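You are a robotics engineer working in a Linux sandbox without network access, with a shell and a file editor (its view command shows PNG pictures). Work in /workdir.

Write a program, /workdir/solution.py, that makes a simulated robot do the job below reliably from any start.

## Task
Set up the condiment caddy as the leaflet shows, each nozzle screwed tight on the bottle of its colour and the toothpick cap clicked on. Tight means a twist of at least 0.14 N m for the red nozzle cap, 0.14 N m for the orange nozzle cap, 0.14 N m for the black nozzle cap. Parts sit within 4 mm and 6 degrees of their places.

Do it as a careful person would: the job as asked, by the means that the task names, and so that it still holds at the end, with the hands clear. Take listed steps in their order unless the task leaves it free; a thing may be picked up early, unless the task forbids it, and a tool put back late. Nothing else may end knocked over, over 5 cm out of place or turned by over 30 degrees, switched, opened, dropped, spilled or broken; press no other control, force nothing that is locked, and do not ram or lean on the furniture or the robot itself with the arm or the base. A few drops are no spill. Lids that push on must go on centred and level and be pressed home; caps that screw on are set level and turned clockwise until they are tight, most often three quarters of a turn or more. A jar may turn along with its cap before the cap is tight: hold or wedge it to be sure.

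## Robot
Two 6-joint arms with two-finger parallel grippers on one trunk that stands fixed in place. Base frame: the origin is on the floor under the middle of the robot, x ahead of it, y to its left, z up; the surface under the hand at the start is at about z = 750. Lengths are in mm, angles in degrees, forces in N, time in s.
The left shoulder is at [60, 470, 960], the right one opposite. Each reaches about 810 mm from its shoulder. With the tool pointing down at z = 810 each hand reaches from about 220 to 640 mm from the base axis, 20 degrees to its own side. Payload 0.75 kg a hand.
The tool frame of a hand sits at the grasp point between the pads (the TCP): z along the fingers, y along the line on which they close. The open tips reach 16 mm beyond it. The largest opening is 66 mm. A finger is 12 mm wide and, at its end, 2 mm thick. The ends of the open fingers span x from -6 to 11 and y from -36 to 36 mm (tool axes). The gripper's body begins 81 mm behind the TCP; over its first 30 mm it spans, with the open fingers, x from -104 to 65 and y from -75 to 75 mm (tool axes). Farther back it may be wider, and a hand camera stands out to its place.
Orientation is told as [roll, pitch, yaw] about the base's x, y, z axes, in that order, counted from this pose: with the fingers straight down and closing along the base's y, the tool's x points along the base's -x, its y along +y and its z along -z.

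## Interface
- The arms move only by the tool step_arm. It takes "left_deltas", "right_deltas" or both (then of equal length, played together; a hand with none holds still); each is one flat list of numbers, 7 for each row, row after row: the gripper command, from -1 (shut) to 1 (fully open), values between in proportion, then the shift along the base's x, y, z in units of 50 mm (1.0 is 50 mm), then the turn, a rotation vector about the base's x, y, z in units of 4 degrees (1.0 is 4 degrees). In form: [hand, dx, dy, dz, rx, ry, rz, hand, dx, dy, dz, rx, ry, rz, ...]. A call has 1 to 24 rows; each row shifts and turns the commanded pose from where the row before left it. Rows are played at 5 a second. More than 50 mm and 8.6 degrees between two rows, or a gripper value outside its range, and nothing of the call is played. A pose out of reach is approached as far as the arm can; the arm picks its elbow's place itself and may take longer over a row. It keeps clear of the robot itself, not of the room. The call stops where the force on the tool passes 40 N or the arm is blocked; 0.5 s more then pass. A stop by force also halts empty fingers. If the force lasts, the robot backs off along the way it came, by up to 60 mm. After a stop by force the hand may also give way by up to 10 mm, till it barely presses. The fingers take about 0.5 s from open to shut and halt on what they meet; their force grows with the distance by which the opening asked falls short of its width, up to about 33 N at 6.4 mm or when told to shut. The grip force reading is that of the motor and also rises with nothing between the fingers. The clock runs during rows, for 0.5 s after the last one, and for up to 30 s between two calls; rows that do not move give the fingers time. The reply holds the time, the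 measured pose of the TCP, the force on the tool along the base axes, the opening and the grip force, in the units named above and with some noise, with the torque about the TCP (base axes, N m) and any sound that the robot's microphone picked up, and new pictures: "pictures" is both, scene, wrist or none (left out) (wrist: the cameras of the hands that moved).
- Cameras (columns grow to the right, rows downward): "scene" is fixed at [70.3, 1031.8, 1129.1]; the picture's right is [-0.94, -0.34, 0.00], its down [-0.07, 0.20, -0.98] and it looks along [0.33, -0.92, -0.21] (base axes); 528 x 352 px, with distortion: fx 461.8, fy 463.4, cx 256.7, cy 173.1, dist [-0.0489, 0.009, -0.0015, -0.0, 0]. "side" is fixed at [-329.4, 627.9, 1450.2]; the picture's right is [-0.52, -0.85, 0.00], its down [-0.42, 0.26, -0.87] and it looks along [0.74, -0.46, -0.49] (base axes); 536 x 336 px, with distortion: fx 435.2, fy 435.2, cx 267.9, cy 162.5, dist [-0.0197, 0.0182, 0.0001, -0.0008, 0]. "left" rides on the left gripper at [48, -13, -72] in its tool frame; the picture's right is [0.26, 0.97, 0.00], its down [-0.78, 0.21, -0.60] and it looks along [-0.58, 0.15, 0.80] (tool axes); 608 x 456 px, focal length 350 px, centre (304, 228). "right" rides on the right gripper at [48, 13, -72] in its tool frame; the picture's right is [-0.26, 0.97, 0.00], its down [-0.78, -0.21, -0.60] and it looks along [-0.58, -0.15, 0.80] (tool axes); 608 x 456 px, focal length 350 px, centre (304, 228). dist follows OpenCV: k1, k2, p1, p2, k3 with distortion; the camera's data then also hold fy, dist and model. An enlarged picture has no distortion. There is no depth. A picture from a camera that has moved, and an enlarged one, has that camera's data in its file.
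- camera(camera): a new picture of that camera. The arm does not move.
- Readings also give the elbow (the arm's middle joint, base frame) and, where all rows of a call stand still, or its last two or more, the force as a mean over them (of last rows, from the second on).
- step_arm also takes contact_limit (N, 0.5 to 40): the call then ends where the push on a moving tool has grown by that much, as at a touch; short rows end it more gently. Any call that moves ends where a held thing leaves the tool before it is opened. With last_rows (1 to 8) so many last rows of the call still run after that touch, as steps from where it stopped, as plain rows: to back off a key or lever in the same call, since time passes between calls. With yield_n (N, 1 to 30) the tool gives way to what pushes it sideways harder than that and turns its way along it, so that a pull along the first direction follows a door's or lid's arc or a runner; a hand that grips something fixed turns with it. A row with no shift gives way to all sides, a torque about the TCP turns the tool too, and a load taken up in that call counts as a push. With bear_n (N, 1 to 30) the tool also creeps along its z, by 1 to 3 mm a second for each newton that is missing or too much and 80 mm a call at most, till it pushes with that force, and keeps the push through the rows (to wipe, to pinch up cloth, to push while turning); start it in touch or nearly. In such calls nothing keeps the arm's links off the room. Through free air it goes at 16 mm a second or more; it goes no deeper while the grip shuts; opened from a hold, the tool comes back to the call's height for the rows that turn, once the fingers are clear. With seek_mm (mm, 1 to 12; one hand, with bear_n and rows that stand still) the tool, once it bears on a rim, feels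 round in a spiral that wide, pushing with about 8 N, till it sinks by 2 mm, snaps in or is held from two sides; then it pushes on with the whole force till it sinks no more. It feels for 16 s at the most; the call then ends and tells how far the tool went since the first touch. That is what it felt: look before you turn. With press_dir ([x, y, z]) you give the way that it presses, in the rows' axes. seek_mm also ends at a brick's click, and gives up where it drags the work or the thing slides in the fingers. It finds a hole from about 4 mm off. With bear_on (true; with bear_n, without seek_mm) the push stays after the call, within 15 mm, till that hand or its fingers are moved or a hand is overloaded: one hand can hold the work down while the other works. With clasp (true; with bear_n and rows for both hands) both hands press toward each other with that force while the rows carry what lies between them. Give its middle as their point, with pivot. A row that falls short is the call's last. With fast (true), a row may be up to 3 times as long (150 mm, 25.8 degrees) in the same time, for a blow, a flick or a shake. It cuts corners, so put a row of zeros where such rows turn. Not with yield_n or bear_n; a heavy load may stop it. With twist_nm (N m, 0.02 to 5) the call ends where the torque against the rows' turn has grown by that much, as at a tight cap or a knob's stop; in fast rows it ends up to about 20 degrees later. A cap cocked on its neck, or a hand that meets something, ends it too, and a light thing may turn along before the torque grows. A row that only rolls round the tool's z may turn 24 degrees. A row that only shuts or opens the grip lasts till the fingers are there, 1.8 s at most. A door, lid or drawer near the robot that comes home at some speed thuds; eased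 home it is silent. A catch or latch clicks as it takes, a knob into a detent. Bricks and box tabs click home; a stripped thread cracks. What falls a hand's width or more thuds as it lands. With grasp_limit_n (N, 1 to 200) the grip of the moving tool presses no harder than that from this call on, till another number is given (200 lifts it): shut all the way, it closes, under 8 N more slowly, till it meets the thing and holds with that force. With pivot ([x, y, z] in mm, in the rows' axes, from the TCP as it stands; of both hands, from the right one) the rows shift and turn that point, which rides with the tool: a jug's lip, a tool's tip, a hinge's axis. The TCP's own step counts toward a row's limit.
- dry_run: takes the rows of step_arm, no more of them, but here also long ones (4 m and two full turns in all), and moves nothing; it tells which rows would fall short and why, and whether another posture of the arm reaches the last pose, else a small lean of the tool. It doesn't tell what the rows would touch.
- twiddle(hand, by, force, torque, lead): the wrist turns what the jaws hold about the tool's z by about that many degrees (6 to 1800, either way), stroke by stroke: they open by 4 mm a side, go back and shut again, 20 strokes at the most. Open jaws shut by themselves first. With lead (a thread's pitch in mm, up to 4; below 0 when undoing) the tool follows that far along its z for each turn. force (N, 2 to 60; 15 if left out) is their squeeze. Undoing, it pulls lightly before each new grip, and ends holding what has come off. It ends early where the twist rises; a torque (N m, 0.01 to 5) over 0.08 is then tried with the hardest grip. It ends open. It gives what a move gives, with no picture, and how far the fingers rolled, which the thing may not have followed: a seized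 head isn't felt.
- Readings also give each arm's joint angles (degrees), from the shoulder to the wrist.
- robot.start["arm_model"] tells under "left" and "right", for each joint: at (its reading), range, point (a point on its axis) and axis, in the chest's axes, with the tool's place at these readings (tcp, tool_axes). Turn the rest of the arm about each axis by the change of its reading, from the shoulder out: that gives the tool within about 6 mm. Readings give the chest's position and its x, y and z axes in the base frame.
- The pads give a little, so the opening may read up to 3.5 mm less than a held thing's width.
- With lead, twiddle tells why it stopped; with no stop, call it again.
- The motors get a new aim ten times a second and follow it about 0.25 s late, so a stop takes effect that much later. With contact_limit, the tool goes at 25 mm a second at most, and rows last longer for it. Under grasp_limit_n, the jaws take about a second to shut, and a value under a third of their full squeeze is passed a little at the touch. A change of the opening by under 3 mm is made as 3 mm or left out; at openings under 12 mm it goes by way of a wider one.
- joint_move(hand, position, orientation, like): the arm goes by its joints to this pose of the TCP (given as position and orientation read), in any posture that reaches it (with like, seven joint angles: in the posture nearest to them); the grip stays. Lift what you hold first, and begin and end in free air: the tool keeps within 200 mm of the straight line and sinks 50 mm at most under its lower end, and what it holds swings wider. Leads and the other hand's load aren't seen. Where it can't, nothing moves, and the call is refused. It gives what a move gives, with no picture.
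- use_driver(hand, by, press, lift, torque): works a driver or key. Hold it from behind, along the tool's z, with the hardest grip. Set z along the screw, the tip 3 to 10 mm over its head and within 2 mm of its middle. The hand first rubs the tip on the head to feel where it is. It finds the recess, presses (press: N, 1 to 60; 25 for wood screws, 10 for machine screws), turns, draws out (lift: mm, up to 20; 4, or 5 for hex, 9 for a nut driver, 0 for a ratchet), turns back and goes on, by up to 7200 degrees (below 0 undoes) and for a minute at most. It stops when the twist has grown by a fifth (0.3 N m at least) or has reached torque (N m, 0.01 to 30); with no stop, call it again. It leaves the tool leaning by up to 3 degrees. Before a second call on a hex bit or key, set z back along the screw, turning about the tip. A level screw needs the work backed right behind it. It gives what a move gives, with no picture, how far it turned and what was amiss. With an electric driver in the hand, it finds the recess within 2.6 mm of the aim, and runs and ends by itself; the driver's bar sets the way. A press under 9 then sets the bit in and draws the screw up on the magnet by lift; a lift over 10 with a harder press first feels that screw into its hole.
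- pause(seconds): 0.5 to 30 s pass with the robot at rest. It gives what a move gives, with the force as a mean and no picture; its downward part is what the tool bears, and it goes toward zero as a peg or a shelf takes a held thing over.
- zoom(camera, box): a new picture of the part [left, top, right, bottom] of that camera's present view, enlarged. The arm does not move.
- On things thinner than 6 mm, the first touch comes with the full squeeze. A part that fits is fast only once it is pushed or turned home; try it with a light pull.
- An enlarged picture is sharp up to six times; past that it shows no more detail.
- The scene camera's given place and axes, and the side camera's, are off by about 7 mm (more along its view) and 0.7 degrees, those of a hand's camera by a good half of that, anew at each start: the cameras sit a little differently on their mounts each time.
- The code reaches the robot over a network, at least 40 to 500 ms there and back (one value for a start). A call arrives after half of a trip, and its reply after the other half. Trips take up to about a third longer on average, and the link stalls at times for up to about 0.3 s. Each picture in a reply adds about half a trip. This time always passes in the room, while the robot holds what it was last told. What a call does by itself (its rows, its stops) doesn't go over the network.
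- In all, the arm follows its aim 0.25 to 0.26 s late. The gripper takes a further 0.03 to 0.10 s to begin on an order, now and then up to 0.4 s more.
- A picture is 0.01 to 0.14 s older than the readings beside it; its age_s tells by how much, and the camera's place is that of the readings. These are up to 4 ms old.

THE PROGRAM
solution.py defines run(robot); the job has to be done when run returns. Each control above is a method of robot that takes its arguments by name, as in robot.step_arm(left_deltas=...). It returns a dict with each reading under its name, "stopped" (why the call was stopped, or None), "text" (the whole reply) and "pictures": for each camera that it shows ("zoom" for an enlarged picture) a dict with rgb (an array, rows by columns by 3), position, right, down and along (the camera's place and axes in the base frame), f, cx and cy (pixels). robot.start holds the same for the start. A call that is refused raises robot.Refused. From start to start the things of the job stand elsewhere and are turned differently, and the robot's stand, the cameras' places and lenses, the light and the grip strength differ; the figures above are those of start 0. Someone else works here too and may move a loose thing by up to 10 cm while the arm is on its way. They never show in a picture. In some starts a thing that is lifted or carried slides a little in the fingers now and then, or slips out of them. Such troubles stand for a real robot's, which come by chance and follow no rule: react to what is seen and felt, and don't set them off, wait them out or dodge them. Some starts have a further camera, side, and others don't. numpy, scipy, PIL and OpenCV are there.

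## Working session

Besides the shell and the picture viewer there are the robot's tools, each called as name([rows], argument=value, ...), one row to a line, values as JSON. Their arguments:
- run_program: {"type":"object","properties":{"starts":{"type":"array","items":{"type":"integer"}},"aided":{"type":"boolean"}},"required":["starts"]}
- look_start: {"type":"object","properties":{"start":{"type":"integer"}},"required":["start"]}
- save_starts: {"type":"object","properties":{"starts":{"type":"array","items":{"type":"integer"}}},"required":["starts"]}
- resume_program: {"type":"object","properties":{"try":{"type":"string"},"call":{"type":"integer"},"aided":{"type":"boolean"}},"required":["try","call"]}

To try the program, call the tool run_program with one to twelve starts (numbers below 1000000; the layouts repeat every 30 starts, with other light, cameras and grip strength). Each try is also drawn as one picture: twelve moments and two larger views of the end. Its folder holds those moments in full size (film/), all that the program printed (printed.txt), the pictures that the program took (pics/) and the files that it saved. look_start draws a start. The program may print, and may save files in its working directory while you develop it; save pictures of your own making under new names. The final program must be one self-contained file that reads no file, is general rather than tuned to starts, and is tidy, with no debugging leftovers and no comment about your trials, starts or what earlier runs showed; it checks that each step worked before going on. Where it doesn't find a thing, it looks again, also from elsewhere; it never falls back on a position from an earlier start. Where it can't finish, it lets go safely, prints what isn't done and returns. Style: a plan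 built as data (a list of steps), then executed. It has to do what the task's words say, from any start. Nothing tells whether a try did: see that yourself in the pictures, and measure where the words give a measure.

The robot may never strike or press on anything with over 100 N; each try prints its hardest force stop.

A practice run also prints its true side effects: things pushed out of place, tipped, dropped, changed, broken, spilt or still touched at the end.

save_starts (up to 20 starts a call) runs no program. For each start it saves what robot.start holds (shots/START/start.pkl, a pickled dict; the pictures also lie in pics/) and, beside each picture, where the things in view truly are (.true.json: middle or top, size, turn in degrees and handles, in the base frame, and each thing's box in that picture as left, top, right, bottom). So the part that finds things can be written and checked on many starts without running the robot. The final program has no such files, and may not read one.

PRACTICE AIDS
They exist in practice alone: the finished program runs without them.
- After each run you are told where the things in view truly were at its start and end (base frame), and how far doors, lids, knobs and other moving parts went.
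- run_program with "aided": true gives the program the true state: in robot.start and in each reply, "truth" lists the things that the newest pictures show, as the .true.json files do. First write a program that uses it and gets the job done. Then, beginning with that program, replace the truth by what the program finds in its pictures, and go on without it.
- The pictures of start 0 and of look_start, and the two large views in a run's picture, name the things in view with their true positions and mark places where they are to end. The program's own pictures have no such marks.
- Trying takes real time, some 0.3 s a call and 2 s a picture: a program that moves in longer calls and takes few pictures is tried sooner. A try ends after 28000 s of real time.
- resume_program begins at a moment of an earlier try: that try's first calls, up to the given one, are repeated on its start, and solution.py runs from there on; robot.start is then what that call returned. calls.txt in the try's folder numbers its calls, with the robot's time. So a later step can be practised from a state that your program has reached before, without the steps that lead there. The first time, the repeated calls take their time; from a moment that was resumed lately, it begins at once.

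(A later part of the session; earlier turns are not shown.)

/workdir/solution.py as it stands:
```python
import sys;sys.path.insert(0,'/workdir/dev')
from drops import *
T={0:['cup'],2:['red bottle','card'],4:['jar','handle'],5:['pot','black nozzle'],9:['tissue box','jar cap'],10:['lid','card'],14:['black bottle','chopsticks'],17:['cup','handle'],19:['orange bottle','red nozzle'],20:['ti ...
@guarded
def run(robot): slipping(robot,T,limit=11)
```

```bash
cd /workdir; for s in 2 4 10 21; do echo == $s; grep -E "DROPPED|TRACE|FOUND|RECOVER|PLAN (card|handle|red bottle)|NO PLAN|SLIDE|MOVED" runs/035_start$s/log.txt | cut -c1-150 | awk '/TRACE/{n++; if(n>7) next} {print}' | head -34; done
```

```text
== 2
  64   160    MOVED pot [537.0, -355.0, 776.0] 0 -> [482.0, -432.0, 776.0] 0
  65   160   RECOVER the pot is not where it should be False
  76   178   TRACE pot 130 3 0.63 [ 484. -434.  776.] tilt 0 | true [482.0, -432.0, 776.0] 0 1s
  76   178   FOUND pot  [ 484. -434.  776.] tilt 0 | true [482.0, -432.0, 776.0] 0
 219   381  PLAN red bottle 1.2 L tilt 40 z78 x0 w46 op 66 at [570.  -5. 750.] lean 0 seat L tilt 40 z78 x0 w46 op 60 at [399. -46. 758.] lean 0 0s
 229   398    DROPPED red bottle [474. -12. 936.]
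 230   400   RECOVER the red bottle is not where it should be False
 247   428   TRACE red bottle 130 6 0.39 [600.  30. 773.] tilt 90 | true [621.0, 43.0, 773.0] 90 13s
 261   470   TRACE red bottle 40 12 0.37 [600.  30. 773.] tilt 90 | true [621.0, 43.0, 773.0] 90 10s
 261   470   FOUND red bottle  [600.  30. 773.] tilt 90 | true [621.0, 43.0, 773.0] 90
 261   470  PLAN red bottle 10.4 L tilt 65 z114 x0 w26 op 46 at [654.  56. 773.] lean 90 table L tilt 65 z114 x0 w26 op 40 at [316.  12. 750.] lean 0 
 264   493   RECOVER the red bottle is not where it should be False
 283   528   TRACE red bottle 130 6 0.36 [599.  29. 773.] tilt 90 | true [621.0, 43.0, 773.0] 90 11s
 297   566   TRACE red bottle 40 12 0.36 [600.  30. 773.] tilt 90 | true [621.0, 43.0, 773.0] 90 10s
 297   566   FOUND red bottle  [600.  30. 773.] tilt 90 | true [621.0, 43.0, 773.0] 90
 297   566  PLAN red bottle 10.4 L tilt 65 z114 x0 w26 op 46 at [654.  56. 773.] lean 90 table L tilt 65 z114 x0 w26 op 40 at [316.  12. 750.] lean 0 
 306   598   RECOVER the red bottle is not where it should be False
 324   629   TRACE red bottle 130 6 0.41 [623.  41. 773.] tilt 90 | true [621.0, 43.0, 773.0] 90 10s
 338   666   TRACE red bottle 40 12 0.43 [623.  41. 773.] tilt 90 | true [621.0, 43.0, 773.0] 90 9s
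 338   666   FOUND red bottle  [623.  41. 773.] tilt 90 | true [621.0, 43.0, 773.0] 90
 338   666  NO PLAN red bottle 2s
 338   666  NO PLAN red bottle 2s
 338   666  NO PLAN red bottle 2s
 338   666  SLIDE red bottle [569.  14.] [415.  56.]
 338   666   RECOVER no way is found to move the red bottle False
 341   690  NO PLAN red bottle 2s
 341   690  NO PLAN red bottle 2s
 341   690  NO PLAN red bottle 2s
 341   690  SLIDE red bottle [569.  14.] [415.  56.]
 341   690   RECOVER no way is found to move the red bottle False
 343   705  NO PLAN red bottle 2s
 343   705  NO PLAN red bottle 2s
 343   705  NO PLAN red bottle 3s
 343   705  SLIDE red bottle [569.  14.] [415.  56.]
== 4
 172   390    DROPPED jar [424. -99. 865.]
 173   391   RECOVER the jar is not where it should be False
 193   436   TRACE jar 130 6 0.77 [ 447. -204.  766.] tilt 90 | true [444.0, -205.0, 766.0] 90 5s
 207   476   TRACE jar 40 12 0.73 [ 447. -205.  766.] tilt 90 | true [444.0, -205.0, 766.0] 90 4s
 207   476   FOUND jar flipped [ 447. -205.  766.] tilt 90 | true [444.0, -205.0, 766.0] 90
 273   613  PLAN red bottle 0.8 L tilt 20 z78 x0 w46 op 66 at [339. 218. 750.] lean 0 seat L tilt 20 z78 x0 w46 op 60 at [507.  80. 758.] lean 0 0s
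 555  1196  PLAN handle 5.1 L tilt 20 z101 x0 w12 op 32 at [603. 261. 758.] lean 0 hands R tilt 40 z101 x-45 w12 op 32 at [400.   5. 927.] lean 10 0s
 565  1217    DROPPED handle [586. 262. 902.]
 566  1219   RECOVER the handle is not where it should be False
 576  1242   TRACE handle 130 3 0.14 [596. 266. 789.] tilt 26 | true [654.0, 261.0, 769.0] 103 13s
 583  1272   TRACE handle 40 6 0.22 [621. 270. 737.] tilt 154 | true [654.0, 261.0, 769.0] 103 17s
 597  1321   TRACE handle 220 12 0.12 [602. 286. 781.] tilt 26 | true [654.0, 261.0, 769.0] 103 24s
 605  1370   TRACE handle 40 15 0.14 [602. 285. 781.] tilt 26 | true [654.0, 261.0, 769.0] 103 17s
 632  1444   RECOVER the handle is not to be found False
 643  1479   TRACE handle 130 3 0.11 [634. 226. 745.] tilt 135 | true [654.0, 261.0, 769.0] 103 13s
 691  1639   RECOVER the handle is not to be found False
 742  1795   RECOVER the handle is not to be found False
 815  2046   RECOVER the handle is not to be found False
 866  2208   RECOVER the handle is not to be found False
 972  2533   RECOVER the handle is not to be found False
1038  2750   RECOVER the handle is not to be found False
1106  2978   FOUND handle  [598. 262. 784.] tilt 25 | true [654.0, 261.0, 769.0] 103
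1106  2978  PLAN handle 5.2 L tilt 20 z101 x-45 w12 op 32 at [621. 258. 734.] lean 25 hands R tilt 30 z101 x45 w12 op 32 at [330.  -9. 929.] lean 5 0s
1109  2993  PLAN handle 6.0 L tilt 10 z101 x-45 w12 op 32 at [620. 243. 734.] lean 25 hands R tilt 40 z101 x45 w12 op 32 at [330. -26. 932.] lean 15 0
1112  3002  PLAN handle 6.0 L tilt 10 z101 x-45 w12 op 32 at [618. 230. 734.] lean 25 hands R tilt 40 z101 x45 w12 op 32 at [330. -26. 932.] lean 15 0
1114  3006  PLAN handle 6.1 L tilt 10 z101 x-45 w12 op 32 at [617. 215. 734.] lean 25 hands R tilt 40 z101 x45 w12 op 32 at [330. -26. 932.] lean 15 0
1116  3009  PLAN handle 6.0 L tilt 10 z101 x-45 w12 op 32 at [618. 229. 734.] lean 25 hands R tilt 40 z101 x45 w12 op 32 at [330. -26. 932.] lean 15 0
== 10
 146   291    DROPPED lid [ 560. -361.  846.]
 147   292   RECOVER the lid is not where it should be False
 159   312   TRACE lid 130 3 0.71 [ 516. -408.  763.] tilt 0 | true [521.0, -410.0, 763.0] 0 1s
 159   312   FOUND lid  [ 516. -408.  763.] tilt 0 | true [521.0, -410.0, 763.0] 0
 250   459  PLAN red bottle 0.9 L tilt 30 z78 x0 w46 op 66 at [543. 266. 750.] lean 0 seat L tilt 30 z78 x0 w46 op 60 at [482. -14. 758.] lean 0 0s
 324   584   MOVED red nozzle [484.0, -15.0, 893.0] 3 -> [489.0, -15.0, 892.0] 0
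 405   715   MOVED orange nozzle [492.0, -81.0, 893.0] 2 -> [497.0, -81.0, 892.0] 0
 545   936  SLIDE rack [661. 146.] [627. 165.]
 553   951     MOVED handle [667.0, 143.0, 813.0] 0 -> [635.0, 162.0, 813.0] 0
 553   951     MOVED card [617.0, 144.0, 793.0] 0 -> [585.0, 163.0, 793.0] 0
 557   955  PLAN handle 6.1 L tilt 50 z101 x-45 w12 op 32 at [629. 166. 758.] lean 0 hands R tilt 30 z101 x45 w12 op 32 at [434.  18. 931.] lean 10 0s
 561   962  PLAN handle 5.7 L tilt 40 z101 x-45 w12 op 32 at [634. 162. 758.] lean 0 hands R tilt 30 z101 x45 w12 op 32 at [434.   9. 929.] lean 5 0s
 565   968  PLAN handle 5.5 L tilt 40 z101 x-45 w12 op 32 at [639. 159. 758.] lean 0 hands R tilt 30 z101 x45 w12 op 32 at [434.   9. 929.] lean 5 0s
 567   971  PLAN handle 6.2 L tilt 50 z101 x-45 w12 op 32 at [630. 159. 758.] lean 0 hands R tilt 30 z101 x45 w12 op 32 at [434.  18. 931.] lean 10 0s
 615  1052  PLAN card 4.8 L tilt 30 z57 x18 w4 op 24 at [579. 165. 758.] lean 0 hands R tilt 30 z57 x-18 w4 op 24 at [434.   0. 903.] lean 0 0s
 625  1071    DROPPED card [517.  96. 879.]
 626  1072   RECOVER the card is not where it should be False
 645  1108   TRACE card 130 6 0.16 [516.  96. 904.] tilt 1 | true [570.0, 246.0, 778.0] 90 9s
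 659  1146   TRACE card 40 12 0.14 [516.  94. 932.] tilt 8 | true [570.0, 246.0, 778.0] 90 9s
 673  1185   TRACE card 220 18 0.12 [692. 347. 786.] tilt 99 | true [570.0, 246.0, 778.0] 90 13s
 681  1217   TRACE card 40 21 0.18 [728. 394. 748.] tilt 96 | true [570.0, 246.0, 778.0] 90 9s
 708  1270   RECOVER the card is not to be found False
 724  1303   TRACE card 130 6 0.16 [521. 100. 916.] tilt 11 | true [570.0, 246.0, 778.0] 90 8s
 738  1341   TRACE card 40 12 0.10 [524. 107. 953.] tilt 3 | true [570.0, 246.0, 778.0] 90 10s
 794  1482   RECOVER the card is not to be found False
 859  1639   RECOVER the card is not to be found False
 938  1835   RECOVER the card is not to be found False
1018  2032   RECOVER the card is not to be found False
1063  2122  SLIDE rack [627. 165.] [659. 146.]
1167  2371   RECOVER the card is not to be found False
1239  2539   RECOVER the card is not to be found False
1319  2728   RECOVER the card is not to be found False
== 21
 188   355    DROPPED jar [484. -94. 865.]
 189   356   RECOVER the jar is not where it should be False
 209   397   TRACE jar 130 6 0.49 [404. -63. 781.] tilt 0 | true [402.0, -65.0, 781.0] 0 7s
 209   397   FOUND jar  [404. -63. 781.] tilt 0 | true [402.0, -65.0, 781.0] 0
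 246   467   RECOVER something holds the left hand back False
 278   514  PLAN red bottle 0.3 L tilt 10 z78 x0 w46 op 66 at [521. 428. 750.] lean 0 seat L tilt 10 z78 x0 w46 op 60 at [515. 103. 758.] lean 0 0s
 526   947    MOVED black nozzle [494.0, -30.0, 888.0] 0 -> [491.0, -34.0, 889.0] 2
 552   981  PLAN handle 5.0 L tilt 30 z101 x0 w12 op 32 at [623. 292. 758.] lean 0 hands R tilt 40 z101 x45 w12 op 32 at [330.  14. 927.] lean 5 0s
 555   988  PLAN handle 5.0 L tilt 30 z101 x0 w12 op 32 at [626. 306. 758.] lean 0 hands R tilt 40 z101 x45 w12 op 32 at [330.  14. 927.] lean 5 0s
 557   991  PLAN handle 5.0 L tilt 30 z101 x0 w12 op 32 at [626. 291. 758.] lean 0 hands R tilt 40 z101 x45 w12 op 32 at [330.  14. 927.] lean 5 0s
 601  1063  PLAN card 4.1 L tilt 60 z57 x18 w4 op 24 at [573. 291. 758.] lean 0 seat L tilt 60 z57 x18 w4 op 18 at [544.  -2. 854.] lean 0 0s
 611  1084    DROPPED card [546.  -3. 955.]
 612  1085   RECOVER the card is not where it should be False
 630  1118   TRACE card 130 6 0.15 [658. 129. 910.] tilt 84 | true [567.0, 42.0, 819.0] 0 7s
 638  1143   TRACE card 40 9 0.12 [657. 125. 912.] tilt 80 | true [567.0, 42.0, 819.0] 0 9s
 651  1179   TRACE card 220 15 0.37 [304. -97. 811.] tilt 25 | true [567.0, 42.0, 819.0] 0 10s
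 665  1222   TRACE card 40 21 0.11 [ 250. -142.  812.] tilt 9 | true [567.0, 42.0, 819.0] 0 10s
 693  1282   RECOVER the card is not to be found False
 709  1316   TRACE card 130 6 0.15 [611. 106. 915.] tilt 87 | true [567.0, 42.0, 819.0] 0 7s
 723  1351   TRACE card 40 12 0.10 [612. 107. 938.] tilt 89 | true [567.0, 42.0, 819.0] 0 8s
 779  1491   RECOVER the card is not to be found False
 823  1612   FOUND card  [ 783. -210.  895.] tilt 103 | true [567.0, 42.0, 819.0] 0
 823  1612  NO PLAN card 2s
 823  1612  NO PLAN card 1s
 823  1612  NO PLAN card 2s
 823  1612  SLIDE card [ 795. -178.] [ 635. -178.]
 823  1612   RECOVER no way is found to move the card False
 825  1625  NO PLAN card 1s
 825  1625  NO PLAN card 2s
 825  1625  NO PLAN card 2s
 825  1625  SLIDE card [ 795. -178.] [ 635. -178.]
 825  1625   RECOVER no way is found to move the card False
 827  1634  NO PLAN card 1s
 827  1634  NO PLAN card 2s
```

```bash
cd /workdir; p(){ awk -v a=$2 -v b=$3 '$1>=a && $1<=b' runs/035_start$1/log.txt | cut -c1-175; }; p 9 808 826; echo; p 20 612 640; echo; p 21 236 250; echo; p 22 728 742
```

```text
 808  1546  v222 card 0.73/78 d [0.  1.  0.7] [ 0.2 -0.1  0.4] err [0.4 1.5 0.7]
 811  1550  settled [-0.9  0.8  0.6]
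 812  1552  shut card miss [-1.   0.7  0.1] F [-3.0, 0.2, 3.4] M [0.06, 0.06, -0.21] op 3.1
 814  1554  v223 held card True 0.71/60 False d [0.5 0.  0.9] [-0.  -0.4 -0.1] err [0.4 1.1 1.6] op 2.8
 814  1554  ONWARD card seat L tilt 70 z57 x0 w4 op 18 at [535. -38. 854.] lean 0 2.7 0s
 818  1567  watch [-341.  -35.  172.] 0.3s
 820  1567   v224,225 held card True 0.55/182 0.55 d [ 0.  -0.6 -0.2] [-0.1  0.1  0. ] err [-0.3 -0.1  0.8] op 2.8
 820  1567   v224,225 handle 0.59/289 d [1.2 0.6 0.1] [ 0.   0.  -0.1] err [0.5 0.3 0.1]
 820  1567  lined [ 1.9 21.8  1.1] true off seat [-0.5 -1.  21. ] tilt 1.0 yaw 0.0
 823  1575  settle raised something holds the left hand back
 823  1575   RECOVER something holds the left hand back False
 824  1576  ONWARD card seat L tilt 70 z57 x0 w4 op 18 at [536. -37. 854.] lean 0 2.8 0s

 613  1264  v176 card 0.61/94 d [ 2.1 -2.5  0.7] [ 0.8 -0.4 -0.6] err [ 1.2 -5.5 -7.3]
 614  1266  settled [0.1 0.9 0.1]
 615  1268  shut card miss [-0.3 -0.   0.2] F [-12.3, 3.5, 3.8] M [-0.03, -0.1, 0.19] op 2.8
 617  1270  v177 held card True 0.77/38 False d [-2.2  0.8  2.1] [ 0.3 -0.3 -0.4] err [-0.8 -4.  -5.1] op 2.8
 617  1270  ONWARD card seat L tilt 50 z57 x0 w4 op 18 at [516. -83. 854.] lean 0 1.8 0s
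 620  1281  watch [-215. -195.  119.] 0.2s
 622  1281   v178,179 held card True 0.55/147 0.62 d [0.7 4.6 5.8] [ 0.4 -0.2 -0.5] err [-0.  -0.1  0.3] op 2.8
 622  1281   v178,179 handle 0.55/189 d [1.1 0.9 0.2] [0.1 0.  0.2] err [0.1 0.7 0.2]
 622  1281  lined [ 6.8 15.1  2.2] true off seat [-8.4 -0.9 15. ] tilt 2.0 yaw 1.0
 627  1293  settle raised something holds the left hand back
 627  1293   RECOVER something holds the left hand back False
 628  1294  ONWARD card seat L tilt 50 z57 x0 w4 op 18 at [517. -83. 854.] lean 0 1.9 0s
 632  1304  watch [-272.  -65.  182.] 0.3s
 634  1304   v180,181 held card True 0.69/130 False d [-0.3  0.7  0.6] [-1.1  0.3  0.6] err [-0.8  0.4  0.6] op 2.8
 634  1304   v180,181 handle 0.54/175 d [ 0.  -0.  -0.3] [ 0.1 -0.  -0.3] err [ 0.1  0.7 -0.3]
 634  1304  lined [ 2.1 13.9  1.4] true off seat [-2.6  0.3 13. ] tilt 1.0 yaw 2.0

 236   445  shut black bottle miss [1.9 0.  0.5] F [14.2, -3.7, 4.0] M [-0.1, 0.37, 0.02] op 45.2
 238   447  v082 held black bottle True 0.66/126 False d [-0.4  0.1  0.3] [ 0.9  0.5 -0.2] err [-1.9  0.4 -0.2] op 45.2
 238   447  ONWARD black bottle seat L tilt 30 z78 x0 w46 op 60 at [495. -28. 758.] lean 0 1.0 0s
 243   462   v083 held black bottle True 0.59/126 False d [-0.1  0.3 -0.6] [ 0.  -0.1 -0.2] err [-0.8 -0.3 -1.9] op 45.2
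 243   462   v083 caddy 0.90/140 d [-0.2  0.4 -0.1] [ 0.   0.  -0.1] err [-0.3  0.  -0.1]
 243   462  lined [ 5.3 26.2  1.5] true off seat [-5.3 -3.1 28. ] tilt 1.0 yaw 0.0
 246   467  settle raised something holds the left hand back
 246   467   RECOVER something holds the left hand back False
 247   468  ONWARD black bottle seat L tilt 30 z78 x0 w46 op 60 at [494. -28. 758.] lean 0 1.0 0s
 250   472   v084 held black bottle True 0.61/126 False d [-0.1  0.1 -0.7] [0.1 0.1 0.2] err [-0.3 -0.7 -1.6] op 45.2
 250   472   v084 caddy 0.89/122 d [-0.2  0.3  0.1] [ 0.  0. -0.] err [-0.5  0.3  0.1]
 250   472  lined [ 1.6 44.3  0.5] true off seat [-0.9  0.7 46. ] tilt 1.0 yaw 0.0

 728  1360  settled [-0.9 -0.5 -0.4]
 729  1362  shut chopsticks miss [-0.  -0.9 -0. ] F [-6.6, 4.9, 2.8] M [-0.13, -0.01, 0.07] op 30.0
 731  1363  v205 held chopsticks True 0.64/73 False d [ 0.6 -0.2  0.3] [-1.   0.3  0.5] err [-0.5 -0.7  1.6] op 30.0
 731  1363  ONWARD chopsticks seat L tilt 61 z178 x0 w30 op 44 at [540. -72. 761.] lean 0 1.4 0s
 736  1383  watch [-199. -278.  158.] 0.4s
 738  1383   v206,207 held chopsticks True 0.57/275 False d [ 0.9 -0.5  0.5] [-0.4 -0.4 -0.3] err [-0.4  1.2 -0.4] op 30.0
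 738  1383   v206,207 cup 0.87/28 d [-0.5 -0.  -0.1] [-0. -0.  0.] err [-0.9 -0.1 -0.1]
 738  1383  lined [  1.5 110.7   1.3] true off seat [ -2.4   0.1 111.1] tilt 2.0 yaw -164.0
 741  1387  settle raised something holds the left hand back
 741  1387   RECOVER something holds the left hand back False
 742  1388  ONWARD chopsticks seat L tilt 61 z178 x0 w30 op 44 at [539. -72. 761.] lean 0 1.4 0s
```

```bash
cd /workdir; p(){ awk -v a=$2 -v b=$3 '$1>=a && $1<=b' runs/035_start$1/log.txt | cut -c1-175; }; p 19 470 502 | head -60
```

```text
 470   928   TRACE orange nozzle 40 12 0.40 [203.  37. 762.] tilt 116 | true [204.0, 36.0, 762.0] 115 8s
 470   928   FOUND orange nozzle  [203.  37. 762.] tilt 116 | true [204.0, 36.0, 762.0] 115
 470   928  PLAN orange nozzle 17.2 L tilt 55 z10 x0 w34 op 43 at [200.  18. 772.] lean 116 seat L tilt 55 z10 x0 w34 op 48 at [389. -68. 872.] lean 0 15s
 473   960  v147 orange nozzle 0.66/78 d [ 0.3  0.8 -0.2] [0.  0.  0.6] err [0.2 1.6 0.1]
 475   963  v148 orange nozzle 0.63/105 d [-0.2 -0.3 -0.2] [ 0.  -0.   0.1] err [0.  1.3 0.1]
 476   965  settled [0.9 0.9 0.3]
 477   966  shut orange nozzle miss [2.1 0.1 0.1] F [-4.2, 3.8, 3.4] M [0.07, -0.06, 0.01] op 34.4
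 479   968  v149 held orange nozzle False 0.23/105 0.35 d [0. 0. 0.] [0. 0. 0.] err [ 6.9 -0.4 -0.4] op 34.4
 479   968  ONWARD orange nozzle seat L tilt 55 z10 x0 w34 op 48 at [389. -68. 872.] lean 0 1.2 0s
 483   979   v150 held orange nozzle False 0.21/100 0.30 d [0. 0. 0.] [0. 0. 0.] err [-2.8 -6.3  1.4] op 34.4
 485   988  watch [  53. -341.  163.] 0.3s
 487   988   v151,152 held orange nozzle False 0.18/168 0.25 d [0. 0. 0.] [0. 0. 0.] err [-2.5 -6.1  1.9] op 34.4
 490   992   v153,154 held orange nozzle False 0.16/167 0.25 d [0. 0. 0.] [0. 0. 0.] err [-3.2 -6.6  1.6] op 34.4
 493   996   v155,156 held orange nozzle False 0.14/167 0.25 d [0. 0. 0.] [0. 0. 0.] err [-3.1 -6.6  2.3] op 34.4
 496  1001   v157,158 held orange nozzle False 0.16/171 0.25 d [0. 0. 0.] [0. 0. 0.] err [-2.3 -6.1  2. ] op 34.4
 499  1005   v159,160 held orange nozzle False 0.18/171 0.25 d [0. 0. 0.] [0. 0. 0.] err [-3.3 -6.4  2.4] op 34.4
 500  1009   RECOVER the orange nozzle does not go in False
 501  1010  ONWARD orange nozzle seat L tilt 55 z10 x0 w34 op 48 at [389. -68. 872.] lean 0 1.2 0s
```

```bash
cd /workdir; cat build.sh; wc -l src/*.py; ls runs | tail -30
```

```text
#!/bin/bash
# concatenates src/*.py into dev/sol.py; "build.sh final" also writes solution.py
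cd /workdir; cat src/*.py > dev/sol.py
[ "$1" = final ] && cp dev/sol.py solution.py
exit 0
    37 src/00_head.py
    79 src/10_geometry.py
   110 src/20_shapes.py
   207 src/25_parts.py
   182 src/30_arm.py
   223 src/40_edges.py
   213 src/45_find.py
   310 src/50_motion.py
   146 src/60_calibrate.py
   216 src/65_search.py
   483 src/70_plan.py
   390 src/80_skills.py
   121 src/85_fasten.py
   169 src/90_job.py
  2886 total
032_start3
032_start6
032_start7
032_start8
033_start10
033_start17
033_start19
033_start2
033_start4
033_start5
034_start1
034_start11
034_start12
034_start13
034_start15
034_start18
034_start6
034_start8
035_start0
035_start10
035_start14
035_start17
035_start19
035_start2
035_start20
035_start21
035_start22
035_start4
035_start5
035_start9
```

```bash
cd /workdir; cat src/00_head.py src/10_geometry.py src/20_shapes.py src/25_parts.py
```

```text
"""Sets up the condiment caddy with two arms, guided by the hand cameras.

Lengths are in mm and angles in radians; a pose is a 4 x 4 matrix in the base frame.
"""
import contextlib
import copy
import functools
import itertools
import re
from dataclasses import dataclass, field

import cv2
import numpy as np
from scipy.ndimage import gaussian_filter
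from scipy.optimize import least_squares
from scipy.spatial import ConvexHull
from scipy.spatial.distance import cdist
from scipy.spatial.transform import Rotation

DEG = np.pi / 180
TABLE = 750.0
UP = np.array([0.0, 0.0, 1.0])
RANDOM = np.random.default_rng(0)


class Trouble(Exception):
    """A step did not go as it should."""


class Lost(Trouble):
    """A thing is not where it was taken to be."""

    def __init__(self, thing):
        super().__init__(f"the {thing.name} is not where it should be")
        self.thing = thing


# ---------------------------------------------------------------- geometry

def rot(vector):
    return cv2.Rodrigues(np.asarray(vector, float))[0]


def rotvec(R):
    return Rotation.from_matrix(R).as_rotvec()


def rx(a):
    c, s = np.cos(a), np.sin(a)
    return np.array([[1, 0, 0], [0, c, -s], [0, s, c]])


def ry(a):
    c, s = np.cos(a), np.sin(a)
    return np.array([[c, 0, s], [0, 1, 0], [-s, 0, c]])


def rz(a):
    c, s = np.cos(a), np.sin(a)
    return np.array([[c, -s, 0], [s, c, 0], [0, 0, 1]])


def pose(R=None, p=(0, 0, 0)):
    T = np.eye(4)
    if R is not None:
        T[:3, :3] = R
    T[:3, 3] = p
    return T


def inverse(T):
    return pose(T[:3, :3].T, -T[:3, :3].T @ T[:3, 3])


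def apply(T, points):
    return np.asarray(points, float) @ T[:3, :3].T + T[:3, 3]


def shifted(T, shift):
    return pose(T[:3, :3], T[:3, 3] + shift)


def turned(T, R, about):
    return pose(R @ T[:3, :3], about + R @ (T[:3, 3] - about))


def norm(v):
    return np.linalg.norm(v, axis=-1)


def unit(v):
    return v / np.maximum(np.linalg.norm(v, axis=-1, keepdims=True), 1e-9)


def angle(a, b):
    return np.arccos(np.clip(unit(a) @ unit(b), -1, 1))


def wrap(a, period=2 * np.pi):
    return (a + period / 2) % period - period / 2


def heading(v):
    return np.arctan2(v[1], v[0])


def swing(a, b):
    """The shortest rotation that takes direction a to direction b."""
    return rot(unit(np.cross(a, b)) * angle(a, b))


def blend(A, B, t):
    R = rot(t * rotvec(B[:3, :3] @ A[:3, :3].T)) @ A[:3, :3]
    return pose(R, A[:3, 3] + t * (B[:3, 3] - A[:3, 3]))


# ---------------------------------------------------------------- shapes

def ring(z, hx, hy=None, corner=None, x=0.0, y=0.0):
    """A level rectangle with rounded corners, or a circle if only hx is given."""
    if hy is None:
        a = np.arange(48) * 7.5 * DEG
        return np.c_[x + hx * np.cos(a), y + hx * np.sin(a), np.full(48, z)]
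    points = []
    for quarter, (sx, sy) in enumerate([(1, 1), (-1, 1), (-1, -1), (1, -1)]):
        for a in (quarter + np.linspace(0, 1, 7 if corner else 1)) * np.pi / 2:
            points.append([x + sx * (hx - corner) + corner * np.cos(a),
                           y + sy * (hy - corner) + corner * np.sin(a), z])
    return np.array(points)


def lathe(*profile):
    return np.vstack([ring(z, radius) for z, radius in profile])


def hexagonal(radius, rounding, zs):
    """An upright hexagonal bar with rounded edges, two of them on the y axis."""
    return np.array([rz(k * 60 * DEG) @ (rz(a * DEG) @ [0, rounding, z] + [0, radius, 0])
                     for k, a, z in itertools.product(range(6), (-30, 0, 30), zs)])


def box(xs, ys, zs):
    return np.array(list(itertools.product(xs, ys, zs)), float)


def slab(outline, half):
    """An outline in x and z, made thick along y."""
    return np.array([[x, y, z] for x, z in outline for y in (-half, half)], float)


def samples(a, b, step):
    """Points along a segment, each with the piece of the segment that it stands for."""
    n = max(1, int(round(norm(b - a) / step)))
    return a + (np.arange(n)[:, None] + 0.5) / n * (b - a), np.tile((b - a) / n, (n, 1))


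def bounding_block(corners):
    """Middle, half sizes and corner radius of an upright rounded box around a solid."""
    low, high = corners.min(axis=0), corners.max(axis=0)
    middle, half = (low + high) / 2, (high - low) / 2
    diagonal = abs(corners - middle)[:, :2].sum(axis=1).max()
    return np.r_[middle, half, min((half[0] + half[1] - diagonal) / (2 - np.sqrt(2)), *half[:2])]


def slices(corners):
    """A solid in three layers if it narrows much toward its top, else whole."""
    levels = np.unique(corners[:, 2])
    knee, top = (corners[corners[:, 2] == z] for z in levels[-2:])
    if len(levels) < 3 or np.ptp(knee[:, 0]) - np.ptp(top[:, 0]) < 10:
        return [corners]
    waist = (knee[:, None] + top).reshape(-1, 3) / 2
    return [corners[corners[:, 2] < levels[-1]], np.vstack([knee, waist]), np.vstack([waist, top])]


class Shape:
    """A union of convex solids, with the lines on it that a camera may see.

    marks are closed lines on the surface, each with the normal of the face that it lies on.
    """

    def __init__(self, solids, marks=(), step=2.5):
        self.solids, self.planes, lines = solids, [], []
        for corners in solids:
            hull = ConvexHull(corners)
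            normals = hull.equations[:, :3]
            self.planes.append(np.unique(hull.equations.round(3), axis=0))
            for face, neighbours in enumerate(hull.neighbors):
                for k, other in enumerate(neighbours):
                    if face < other and normals[face] @ normals[other] < 0.9999:
                        a, b = corners[np.delete(hull.simplices[face], k)]
                        lines.append((a, b, normals[face], normals[other],
                                      normals[face] @ normals[other] < 0.6))
        for loop, normal in marks:
            for a, b in zip(loop, np.roll(loop, 1, axis=0)):
                lines.append((a, b, normal, normal, True))
        pieces = [samples(a, b, step) for a, b, *_ in lines]
        counts = [len(points) for points, _ in pieces]
        self.points = np.vstack([points for points, _ in pieces])
        self.tangents = np.vstack([tangents for _, tangents in pieces])
        self.left, self.right, self.sharp = (
            np.repeat([line[k] for line in lines], counts, axis=0) for k in (2, 3, 4))
        self.corners = corners = np.vstack(solids)
        self.low, self.high = corners.min(axis=0), corners.max(axis=0)
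        self.middle = (self.low + self.high) / 2
        self.radius = norm(corners - self.middle).max()
        cells = np.unique((self.points / 9).round(), axis=0, return_index=True)[1]
        self.skin = self.points[cells]
        self.blocks = np.array([bounding_block(part) for solid in solids for part in slices(solid)])

    def hides(self, points, eye, shrink):
        """Which points are hidden from the eye; all in the shape's own frame."""
        hidden = np.zeros(len(points), bool)
        rays = eye - points
        along = np.clip(((self.middle - points) * rays).sum(1) / (rays * rays).sum(1), 0, 1)
        near = np.flatnonzero(
            norm(points + along[:, None] * rays - self.middle) < self.radius + abs(shrink))
        for planes in self.planes if len(near) else ():
            height = points[near] @ planes[:, :3].T + planes[:, 3] + shrink
            slope = rays[near] @ planes[:, :3].T
            crossing = -height / np.where(abs(slope) < 1e-9, 1e-9, slope)
            enter = np.where(slope < 0, crossing, 0).max(axis=1)
            leave = np.where(slope >= 0, crossing, 1).min(axis=1)
            hidden[near] |= np.maximum(enter, 0) < np.minimum(leave, 1)
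        return hidden


# ---------------------------------------------------------------- the things of the job

CADDY_TOP, CADDY_FLOOR = 34.0, 8.0
POCKETS = {
    "pot": (-92, 44, 28.15), "cup": (-16, 44, 23.2), "tissue box": (78, 44, 39.4, 13.4, 0),
    "red bottle": (-99, -44, 24.2, 24.2, 0), "orange bottle": (-33, -44, 24.2, 24.2, 0),
    "black bottle": (33, -44, 24.2, 24.2, 0), "jar": (99, -44, 17.2),
    "handle": (0, 0, 100, 6.65, 0)}
CADDY = Shape([box((-135, 135), (-80, 80), (0, CADDY_TOP))],
              [(ring(CADDY_TOP, *size, x=x, y=y), UP) for x, y, *size in POCKETS.values()])
POT = Shape([lathe((0, 24.5), (3, 27), (52, 27))], [(ring(52, 24.5), UP)])
LID = Shape([lathe((0, 21), (6, 21)), lathe((6, 27.5), (9, 27.5)),
             lathe((13.5, 8), (25, 8), (26.2, 7))])
CUP = Shape([lathe((0, 19.5), (3, 22), (90, 22))], [(ring(90, 19.5), UP)])
TISSUE_BOX = Shape([np.vstack([ring(z, 38 - cut, 12 - cut, 3.2 - cut) for z, cut in
                               [(0, 3), (0.9, 0.9), (3, 0), (59.3, 0), (61.4, 0.9), (62.3, 3)]])])
BOTTLE = Shape([np.vstack([ring(0, 20.2, 20.2, 5.6), ring(3, 23, 23, 8.4), ring(90, 23, 23, 8.4),
                           ring(104, 13.3, 13.3, 5)]), lathe((104, 13), (120, 13))])
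JAR = Shape([lathe((0, 14), (2, 16), (62, 16))])
JAR_CAP = Shape([lathe((0, 19), (13.5, 19), (15, 17.4))])
NOZZLE = Shape([lathe((0, 17.1), (14.6, 17.1), (20.4, 5.4)), lathe((20.4, 5.4), (44, 3))],
               [(ring(0, 15), -UP)])
HANDLE = Shape([slab([(-99, 0), (99, 0), (99, 40), (58, 68), (-58, 68), (-99, 40)], 6),
                box((42, 58), (-6, 6), (68, 90)), box((-58, -42), (-6, 6), (68, 90)),
                box((-58, 58), (-6, 6), (90, 110))], [(ring(110, 16.2, 2.7, 0), UP)])
CARD = Shape([box((-28, 28), (-2, 2), (14, 70)), box((-15, 15), (-2, 2), (0, 14))])
BUNDLE = Shape([hexagonal(11.9, 3, (0, 200)), hexagonal(12.4, 3, (110, 135))], step=5)
RACK = Shape([box((-71, 28), (-20, 20), (0, 8)), box((-14, 14), (-60, 60), (0, 8)),
              *(box(xs, ys, (8, 20)) for xs in ((-71, -52.6), (-47.4, -6.7), (6.7, 28))
                for ys in ((-15, -3), (3, 15)))])
HANDLE_IN_RACK, CARD_IN_RACK = (pose(rz(-90 * DEG), (x, 0, 8)) for x in (0, -50))
LEAFLET = Shape([box((-212, 212), (0, 3), (0, 301))])
LEAFLET_STAND = Shape([box((-212, 212), (40, 200), (0, 60)), box((-212, 212), (110, 200), (0, 180))],
                      step=999)
LEAFLET_LEAN = rx(-30 * DEG)
DECK = Shape([box((-300, 180), (-600, 600), (773, 843))], step=999)
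WALL = Shape([box((-300, 1000), (-100, 0), (0, 1600))], step=999)
NOT_YET_SEEN = [(Shape([box((190, 900), (-620, 520), (750, 880))], step=999), np.eye(4)),
                (Shape([box((-450, 450), (0, 200), (0, 330))], step=999),
                 pose(rz(-90 * DEG) @ LEAFLET_LEAN, (570, -200, TABLE)))]


@dataclass
class Grip:
    """A point of a thing where the fingers may close on it, along its y.

    bite: how far the fingertips may reach past the point
    turn: a rotation vector, in degrees, for a grip that closes along another line
    """
    z: float
    width: float
    x: float = 0.0
    bite: float = 12.0
    turn: tuple = (0, 0, 0)
    cost: float = 0.0


@dataclass(eq=False)
class Thing:
    """A thing, its own z pointing up as it stands in the finished caddy.

    paint: for each of its colours, the main one first, points at which it shows that colour
    period: the turn about z after which it looks the same (0 if it is round)
    rests: how it may be turned when found on the table; falls: how, after a fall
    base, seat: what it goes on or into, and its pose there
    depth: how far it is lowered from first meeting its base until it is seated
    sink: how much farther it goes when it is screwed or pressed home
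    grips: where it may be held; rescues: where else, after a fall
    hollow: the z of its open end, and how uneven an end must look to be taken for that
    slack: how exactly it must be lined up with its seat
    topple: from how far off upright it falls onto its foot (None if it cannot stand)
    """
    name: str
    shape: Shape
    paint: dict
    period: float = 0.0
    rests: tuple = (np.eye(4),)
    falls: tuple = ()
    base: "Thing" = None
    seat: np.ndarray = None
    depth: float = 0.0
    sink: float = 0.0
    grips: tuple = ()
    rescues: tuple = ()
    hollow: tuple = None
    slack: float = 2.0
    topple: float = 0.0
    pose: np.ndarray = None
    seated: bool = False
    on_base: np.ndarray = None
    last_seen: np.ndarray = None
    taken_from: np.ndarray = None
    confirmed: bool = False
    fastened: bool = False
    turned: float = 0.0

    @property
    def middle(self):
        return apply(self.pose, self.shape.middle)

    @property
    def goal(self):
        return self.base.pose @ self.seat

    @property
    def bases(self):
        """What the thing goes on, from the caddy upward."""
        return [*self.base.bases, self.base] if self.base else []

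    @property
    def due(self):
        """Whether what it goes on is in place."""
        return all(base.seated for base in self.bases[1:])

    @property
    def mouth(self):
        """Points around the rim of the thing's seat."""
        return apply(self.goal, ring(self.depth + 2, *(self.shape.high[:2] + 4), 0))

    @property
    def way_in(self):
        """Points around the thing and around the top of its base."""
        return np.vstack([apply(T, self.shape.corners) for T in (self.pose, shifted(self.goal, -45 * UP))])

    def dots(self, count=30):
        """Some points all over the thing."""
        return apply(self.pose, self.shape.skin[::1 + len(self.shape.skin) // count])

    def variants(self, T):
        """The poses that look the same as this one."""
        step = self.period or 15 * DEG
        if not self.period and abs(T[2, 2]) < 0.8:
            T = T @ pose(rz(heading(-T[2, :2])))
        return [T @ pose(rz(k * step)) for k in range(round(2 * np.pi / step))]

    def nearest(self, T, like):
        """The pose that looks the same as T and is turned least from another."""
        R = T[:3, :3].T @ like[:3, :3]
        turn = np.arctan2(R[1, 0] - R[0, 1], R[0, 0] + R[1, 1])
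        return T @ pose(rz(turn - wrap(turn, self.period) if self.period else turn))


def catalogue():
    """The things of the job by name, the most striking first."""
    things = {}

    def add(name, shape, paint, grips=(), base="caddy", height=CADDY_FLOOR,
            depth=CADDY_TOP - CADDY_FLOOR, **more):
        x, y = POCKETS.get(name, (0, 0))[:2]
        things[name] = Thing(name, shape, paint, base=things[base] if grips else None,
                             seat=pose(p=(x, y, height)), depth=depth, grips=grips, **more)

    def across(z, width, x, bite=12.0, turn=(0, 0, 0)):
        return [Grip(z, width, k * x, bite, turn, 0.4 * abs(k)) for k in (0, -1, 1)]

    def core(half, *zs):
        return box((-half, half), (-half, half), zs)

    def laid(shape, R):
        low = (shape.corners @ R.T)[:, 2].min()
        return pose(R, np.r_[-(R @ shape.middle)[:2], -low])

    def tumbled(shape, *turns):
        return tuple(laid(shape, turn) for turn in turns)

    on_side, on_face, on_head = ry(90 * DEG), rx(90 * DEG), ry(180 * DEG)
    in_rack = dict(period=180 * DEG, rests=(pose(p=(0, 0, 8)),), slack=1.0, topple=None)
    by_neck = [Grip(114, 26, bite=7, turn=(0, 0, 15 * k), cost=3) for k in range(6)]
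    add("caddy", CADDY, {"beech": box((-129, -66, 0, 66, 129), (-75, -14, 75), [CADDY_TOP])},
        period=360 * DEG)
    add("leaflet", LEAFLET, {"paper": box(np.linspace(-200, 200, 7), [0], (8, 28, 110))},
        period=360 * DEG, rests=(pose(rz(-90 * DEG) @ LEAFLET_LEAN, (0, 0, 2)),))
    add("handle", HANDLE, {"brown": np.vstack([box((-90, -60, 0, 60, 90), [0], (22, 38)),
                                               box((-48, 0, 48), [0], (60, 100))])},
        across(101, 12, 45, 9), falls=tumbled(HANDLE, on_face),
        rescues=across(100, 20, 26, 3.5, (90, 0, 0)), **in_rack)
    add("card", CARD, {"pale": box((-23, 0, 23), [0], (20, 42, 65))}, across(57, 4, 18, 8),
        "handle", 96, 14, falls=tumbled(CARD, on_face),
        rescues=[Grip(z, 56, bite=1, turn=(0, 0, 90)) for z in (34, 46)], **in_rack)
    add("rack", RACK, {"beech": box((-62, -36, -18, 18), (-9, 9), [20])}, period=360 * DEG, rests=(),
        falls=(np.eye(4),))
    for colour in ("red", "orange", "black"):
        add(colour + " bottle", BOTTLE, {colour: core(16, 72, 86)}, [Grip(78, 46), *by_neck],
            period=90 * DEG, falls=tumbled(BOTTLE, on_side))
    add("tissue box", TISSUE_BOX, {"teal": box((-31, 0, 31), (-7, 7), (8, 24, 57))}, across(47, 24, 20),
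        period=180 * DEG, falls=tumbled(TISSUE_BOX, on_face, on_side),
        rescues=[*across(31.15, 62.3, 20, 8, (90, 0, 0)), Grip(15, 24)])
    add("jar", JAR, {"sky": core(8, 8, 32, 56)}, [Grip(48, 32), Grip(15, 32, cost=3)],
        falls=tumbled(JAR, on_side), hollow=(62, 0.065))
    add("pot", POT, {"pale": core(16, 14, 50), "relish": core(5, 38)}, [Grip(42, 54)],
        falls=tumbled(POT, on_side), rescues=[Grip(12, 54)], hollow=(52, 0.19))
    add("lid", LID, {"pale": ring(8, 21)[::6], "green": core(2, 20)}, [Grip(20, 16)], "pot", 46, 6,
        falls=tumbled(LID, ry(140 * DEG), on_head), rescues=[Grip(7.5, 55, bite=6)])
    add("cup", CUP, {"grey": core(10, 90), "line": ring(90, 20.7)[::4]}, [Grip(73, 44)],
        falls=tumbled(CUP, on_side), rescues=[Grip(50, 44), Grip(17, 44)], hollow=(90, 0.18))
    add("jar cap", JAR_CAP, {"blue": core(9, 8)}, [Grip(9.5, 38)], "jar", 54.5, 7.5, sink=1, slack=1.2,
        falls=tumbled(JAR_CAP, on_head), rescues=[Grip(5.5, 38, bite=6)], hollow=(0, 0.12))
    add("chopsticks", BUNDLE, {"green": core(5, 8, 50, 95, 150, 192), "pale": core(3, 122)},
        [Grip(z, 30, bite=5.5, cost=abs(z - 125) / 100) for z in (125, 150, 178, 85)],
        "cup", 3, 87, rests=tumbled(BUNDLE, on_side), slack=2.0, topple=None)
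    for colour in ("red", "orange", "black"):
        add(colour + " nozzle", NOZZLE, {colour: np.vstack([core(8, 4, 12), core(1, 28)])},
            [Grip(9.5, 34, bite=8)], colour + " bottle", 114, 6, sink=6, slack=1.2, topple=31 * DEG,
            rests=(laid(NOZZLE, ry(115.7 * DEG)), np.eye(4)))
    return things
```

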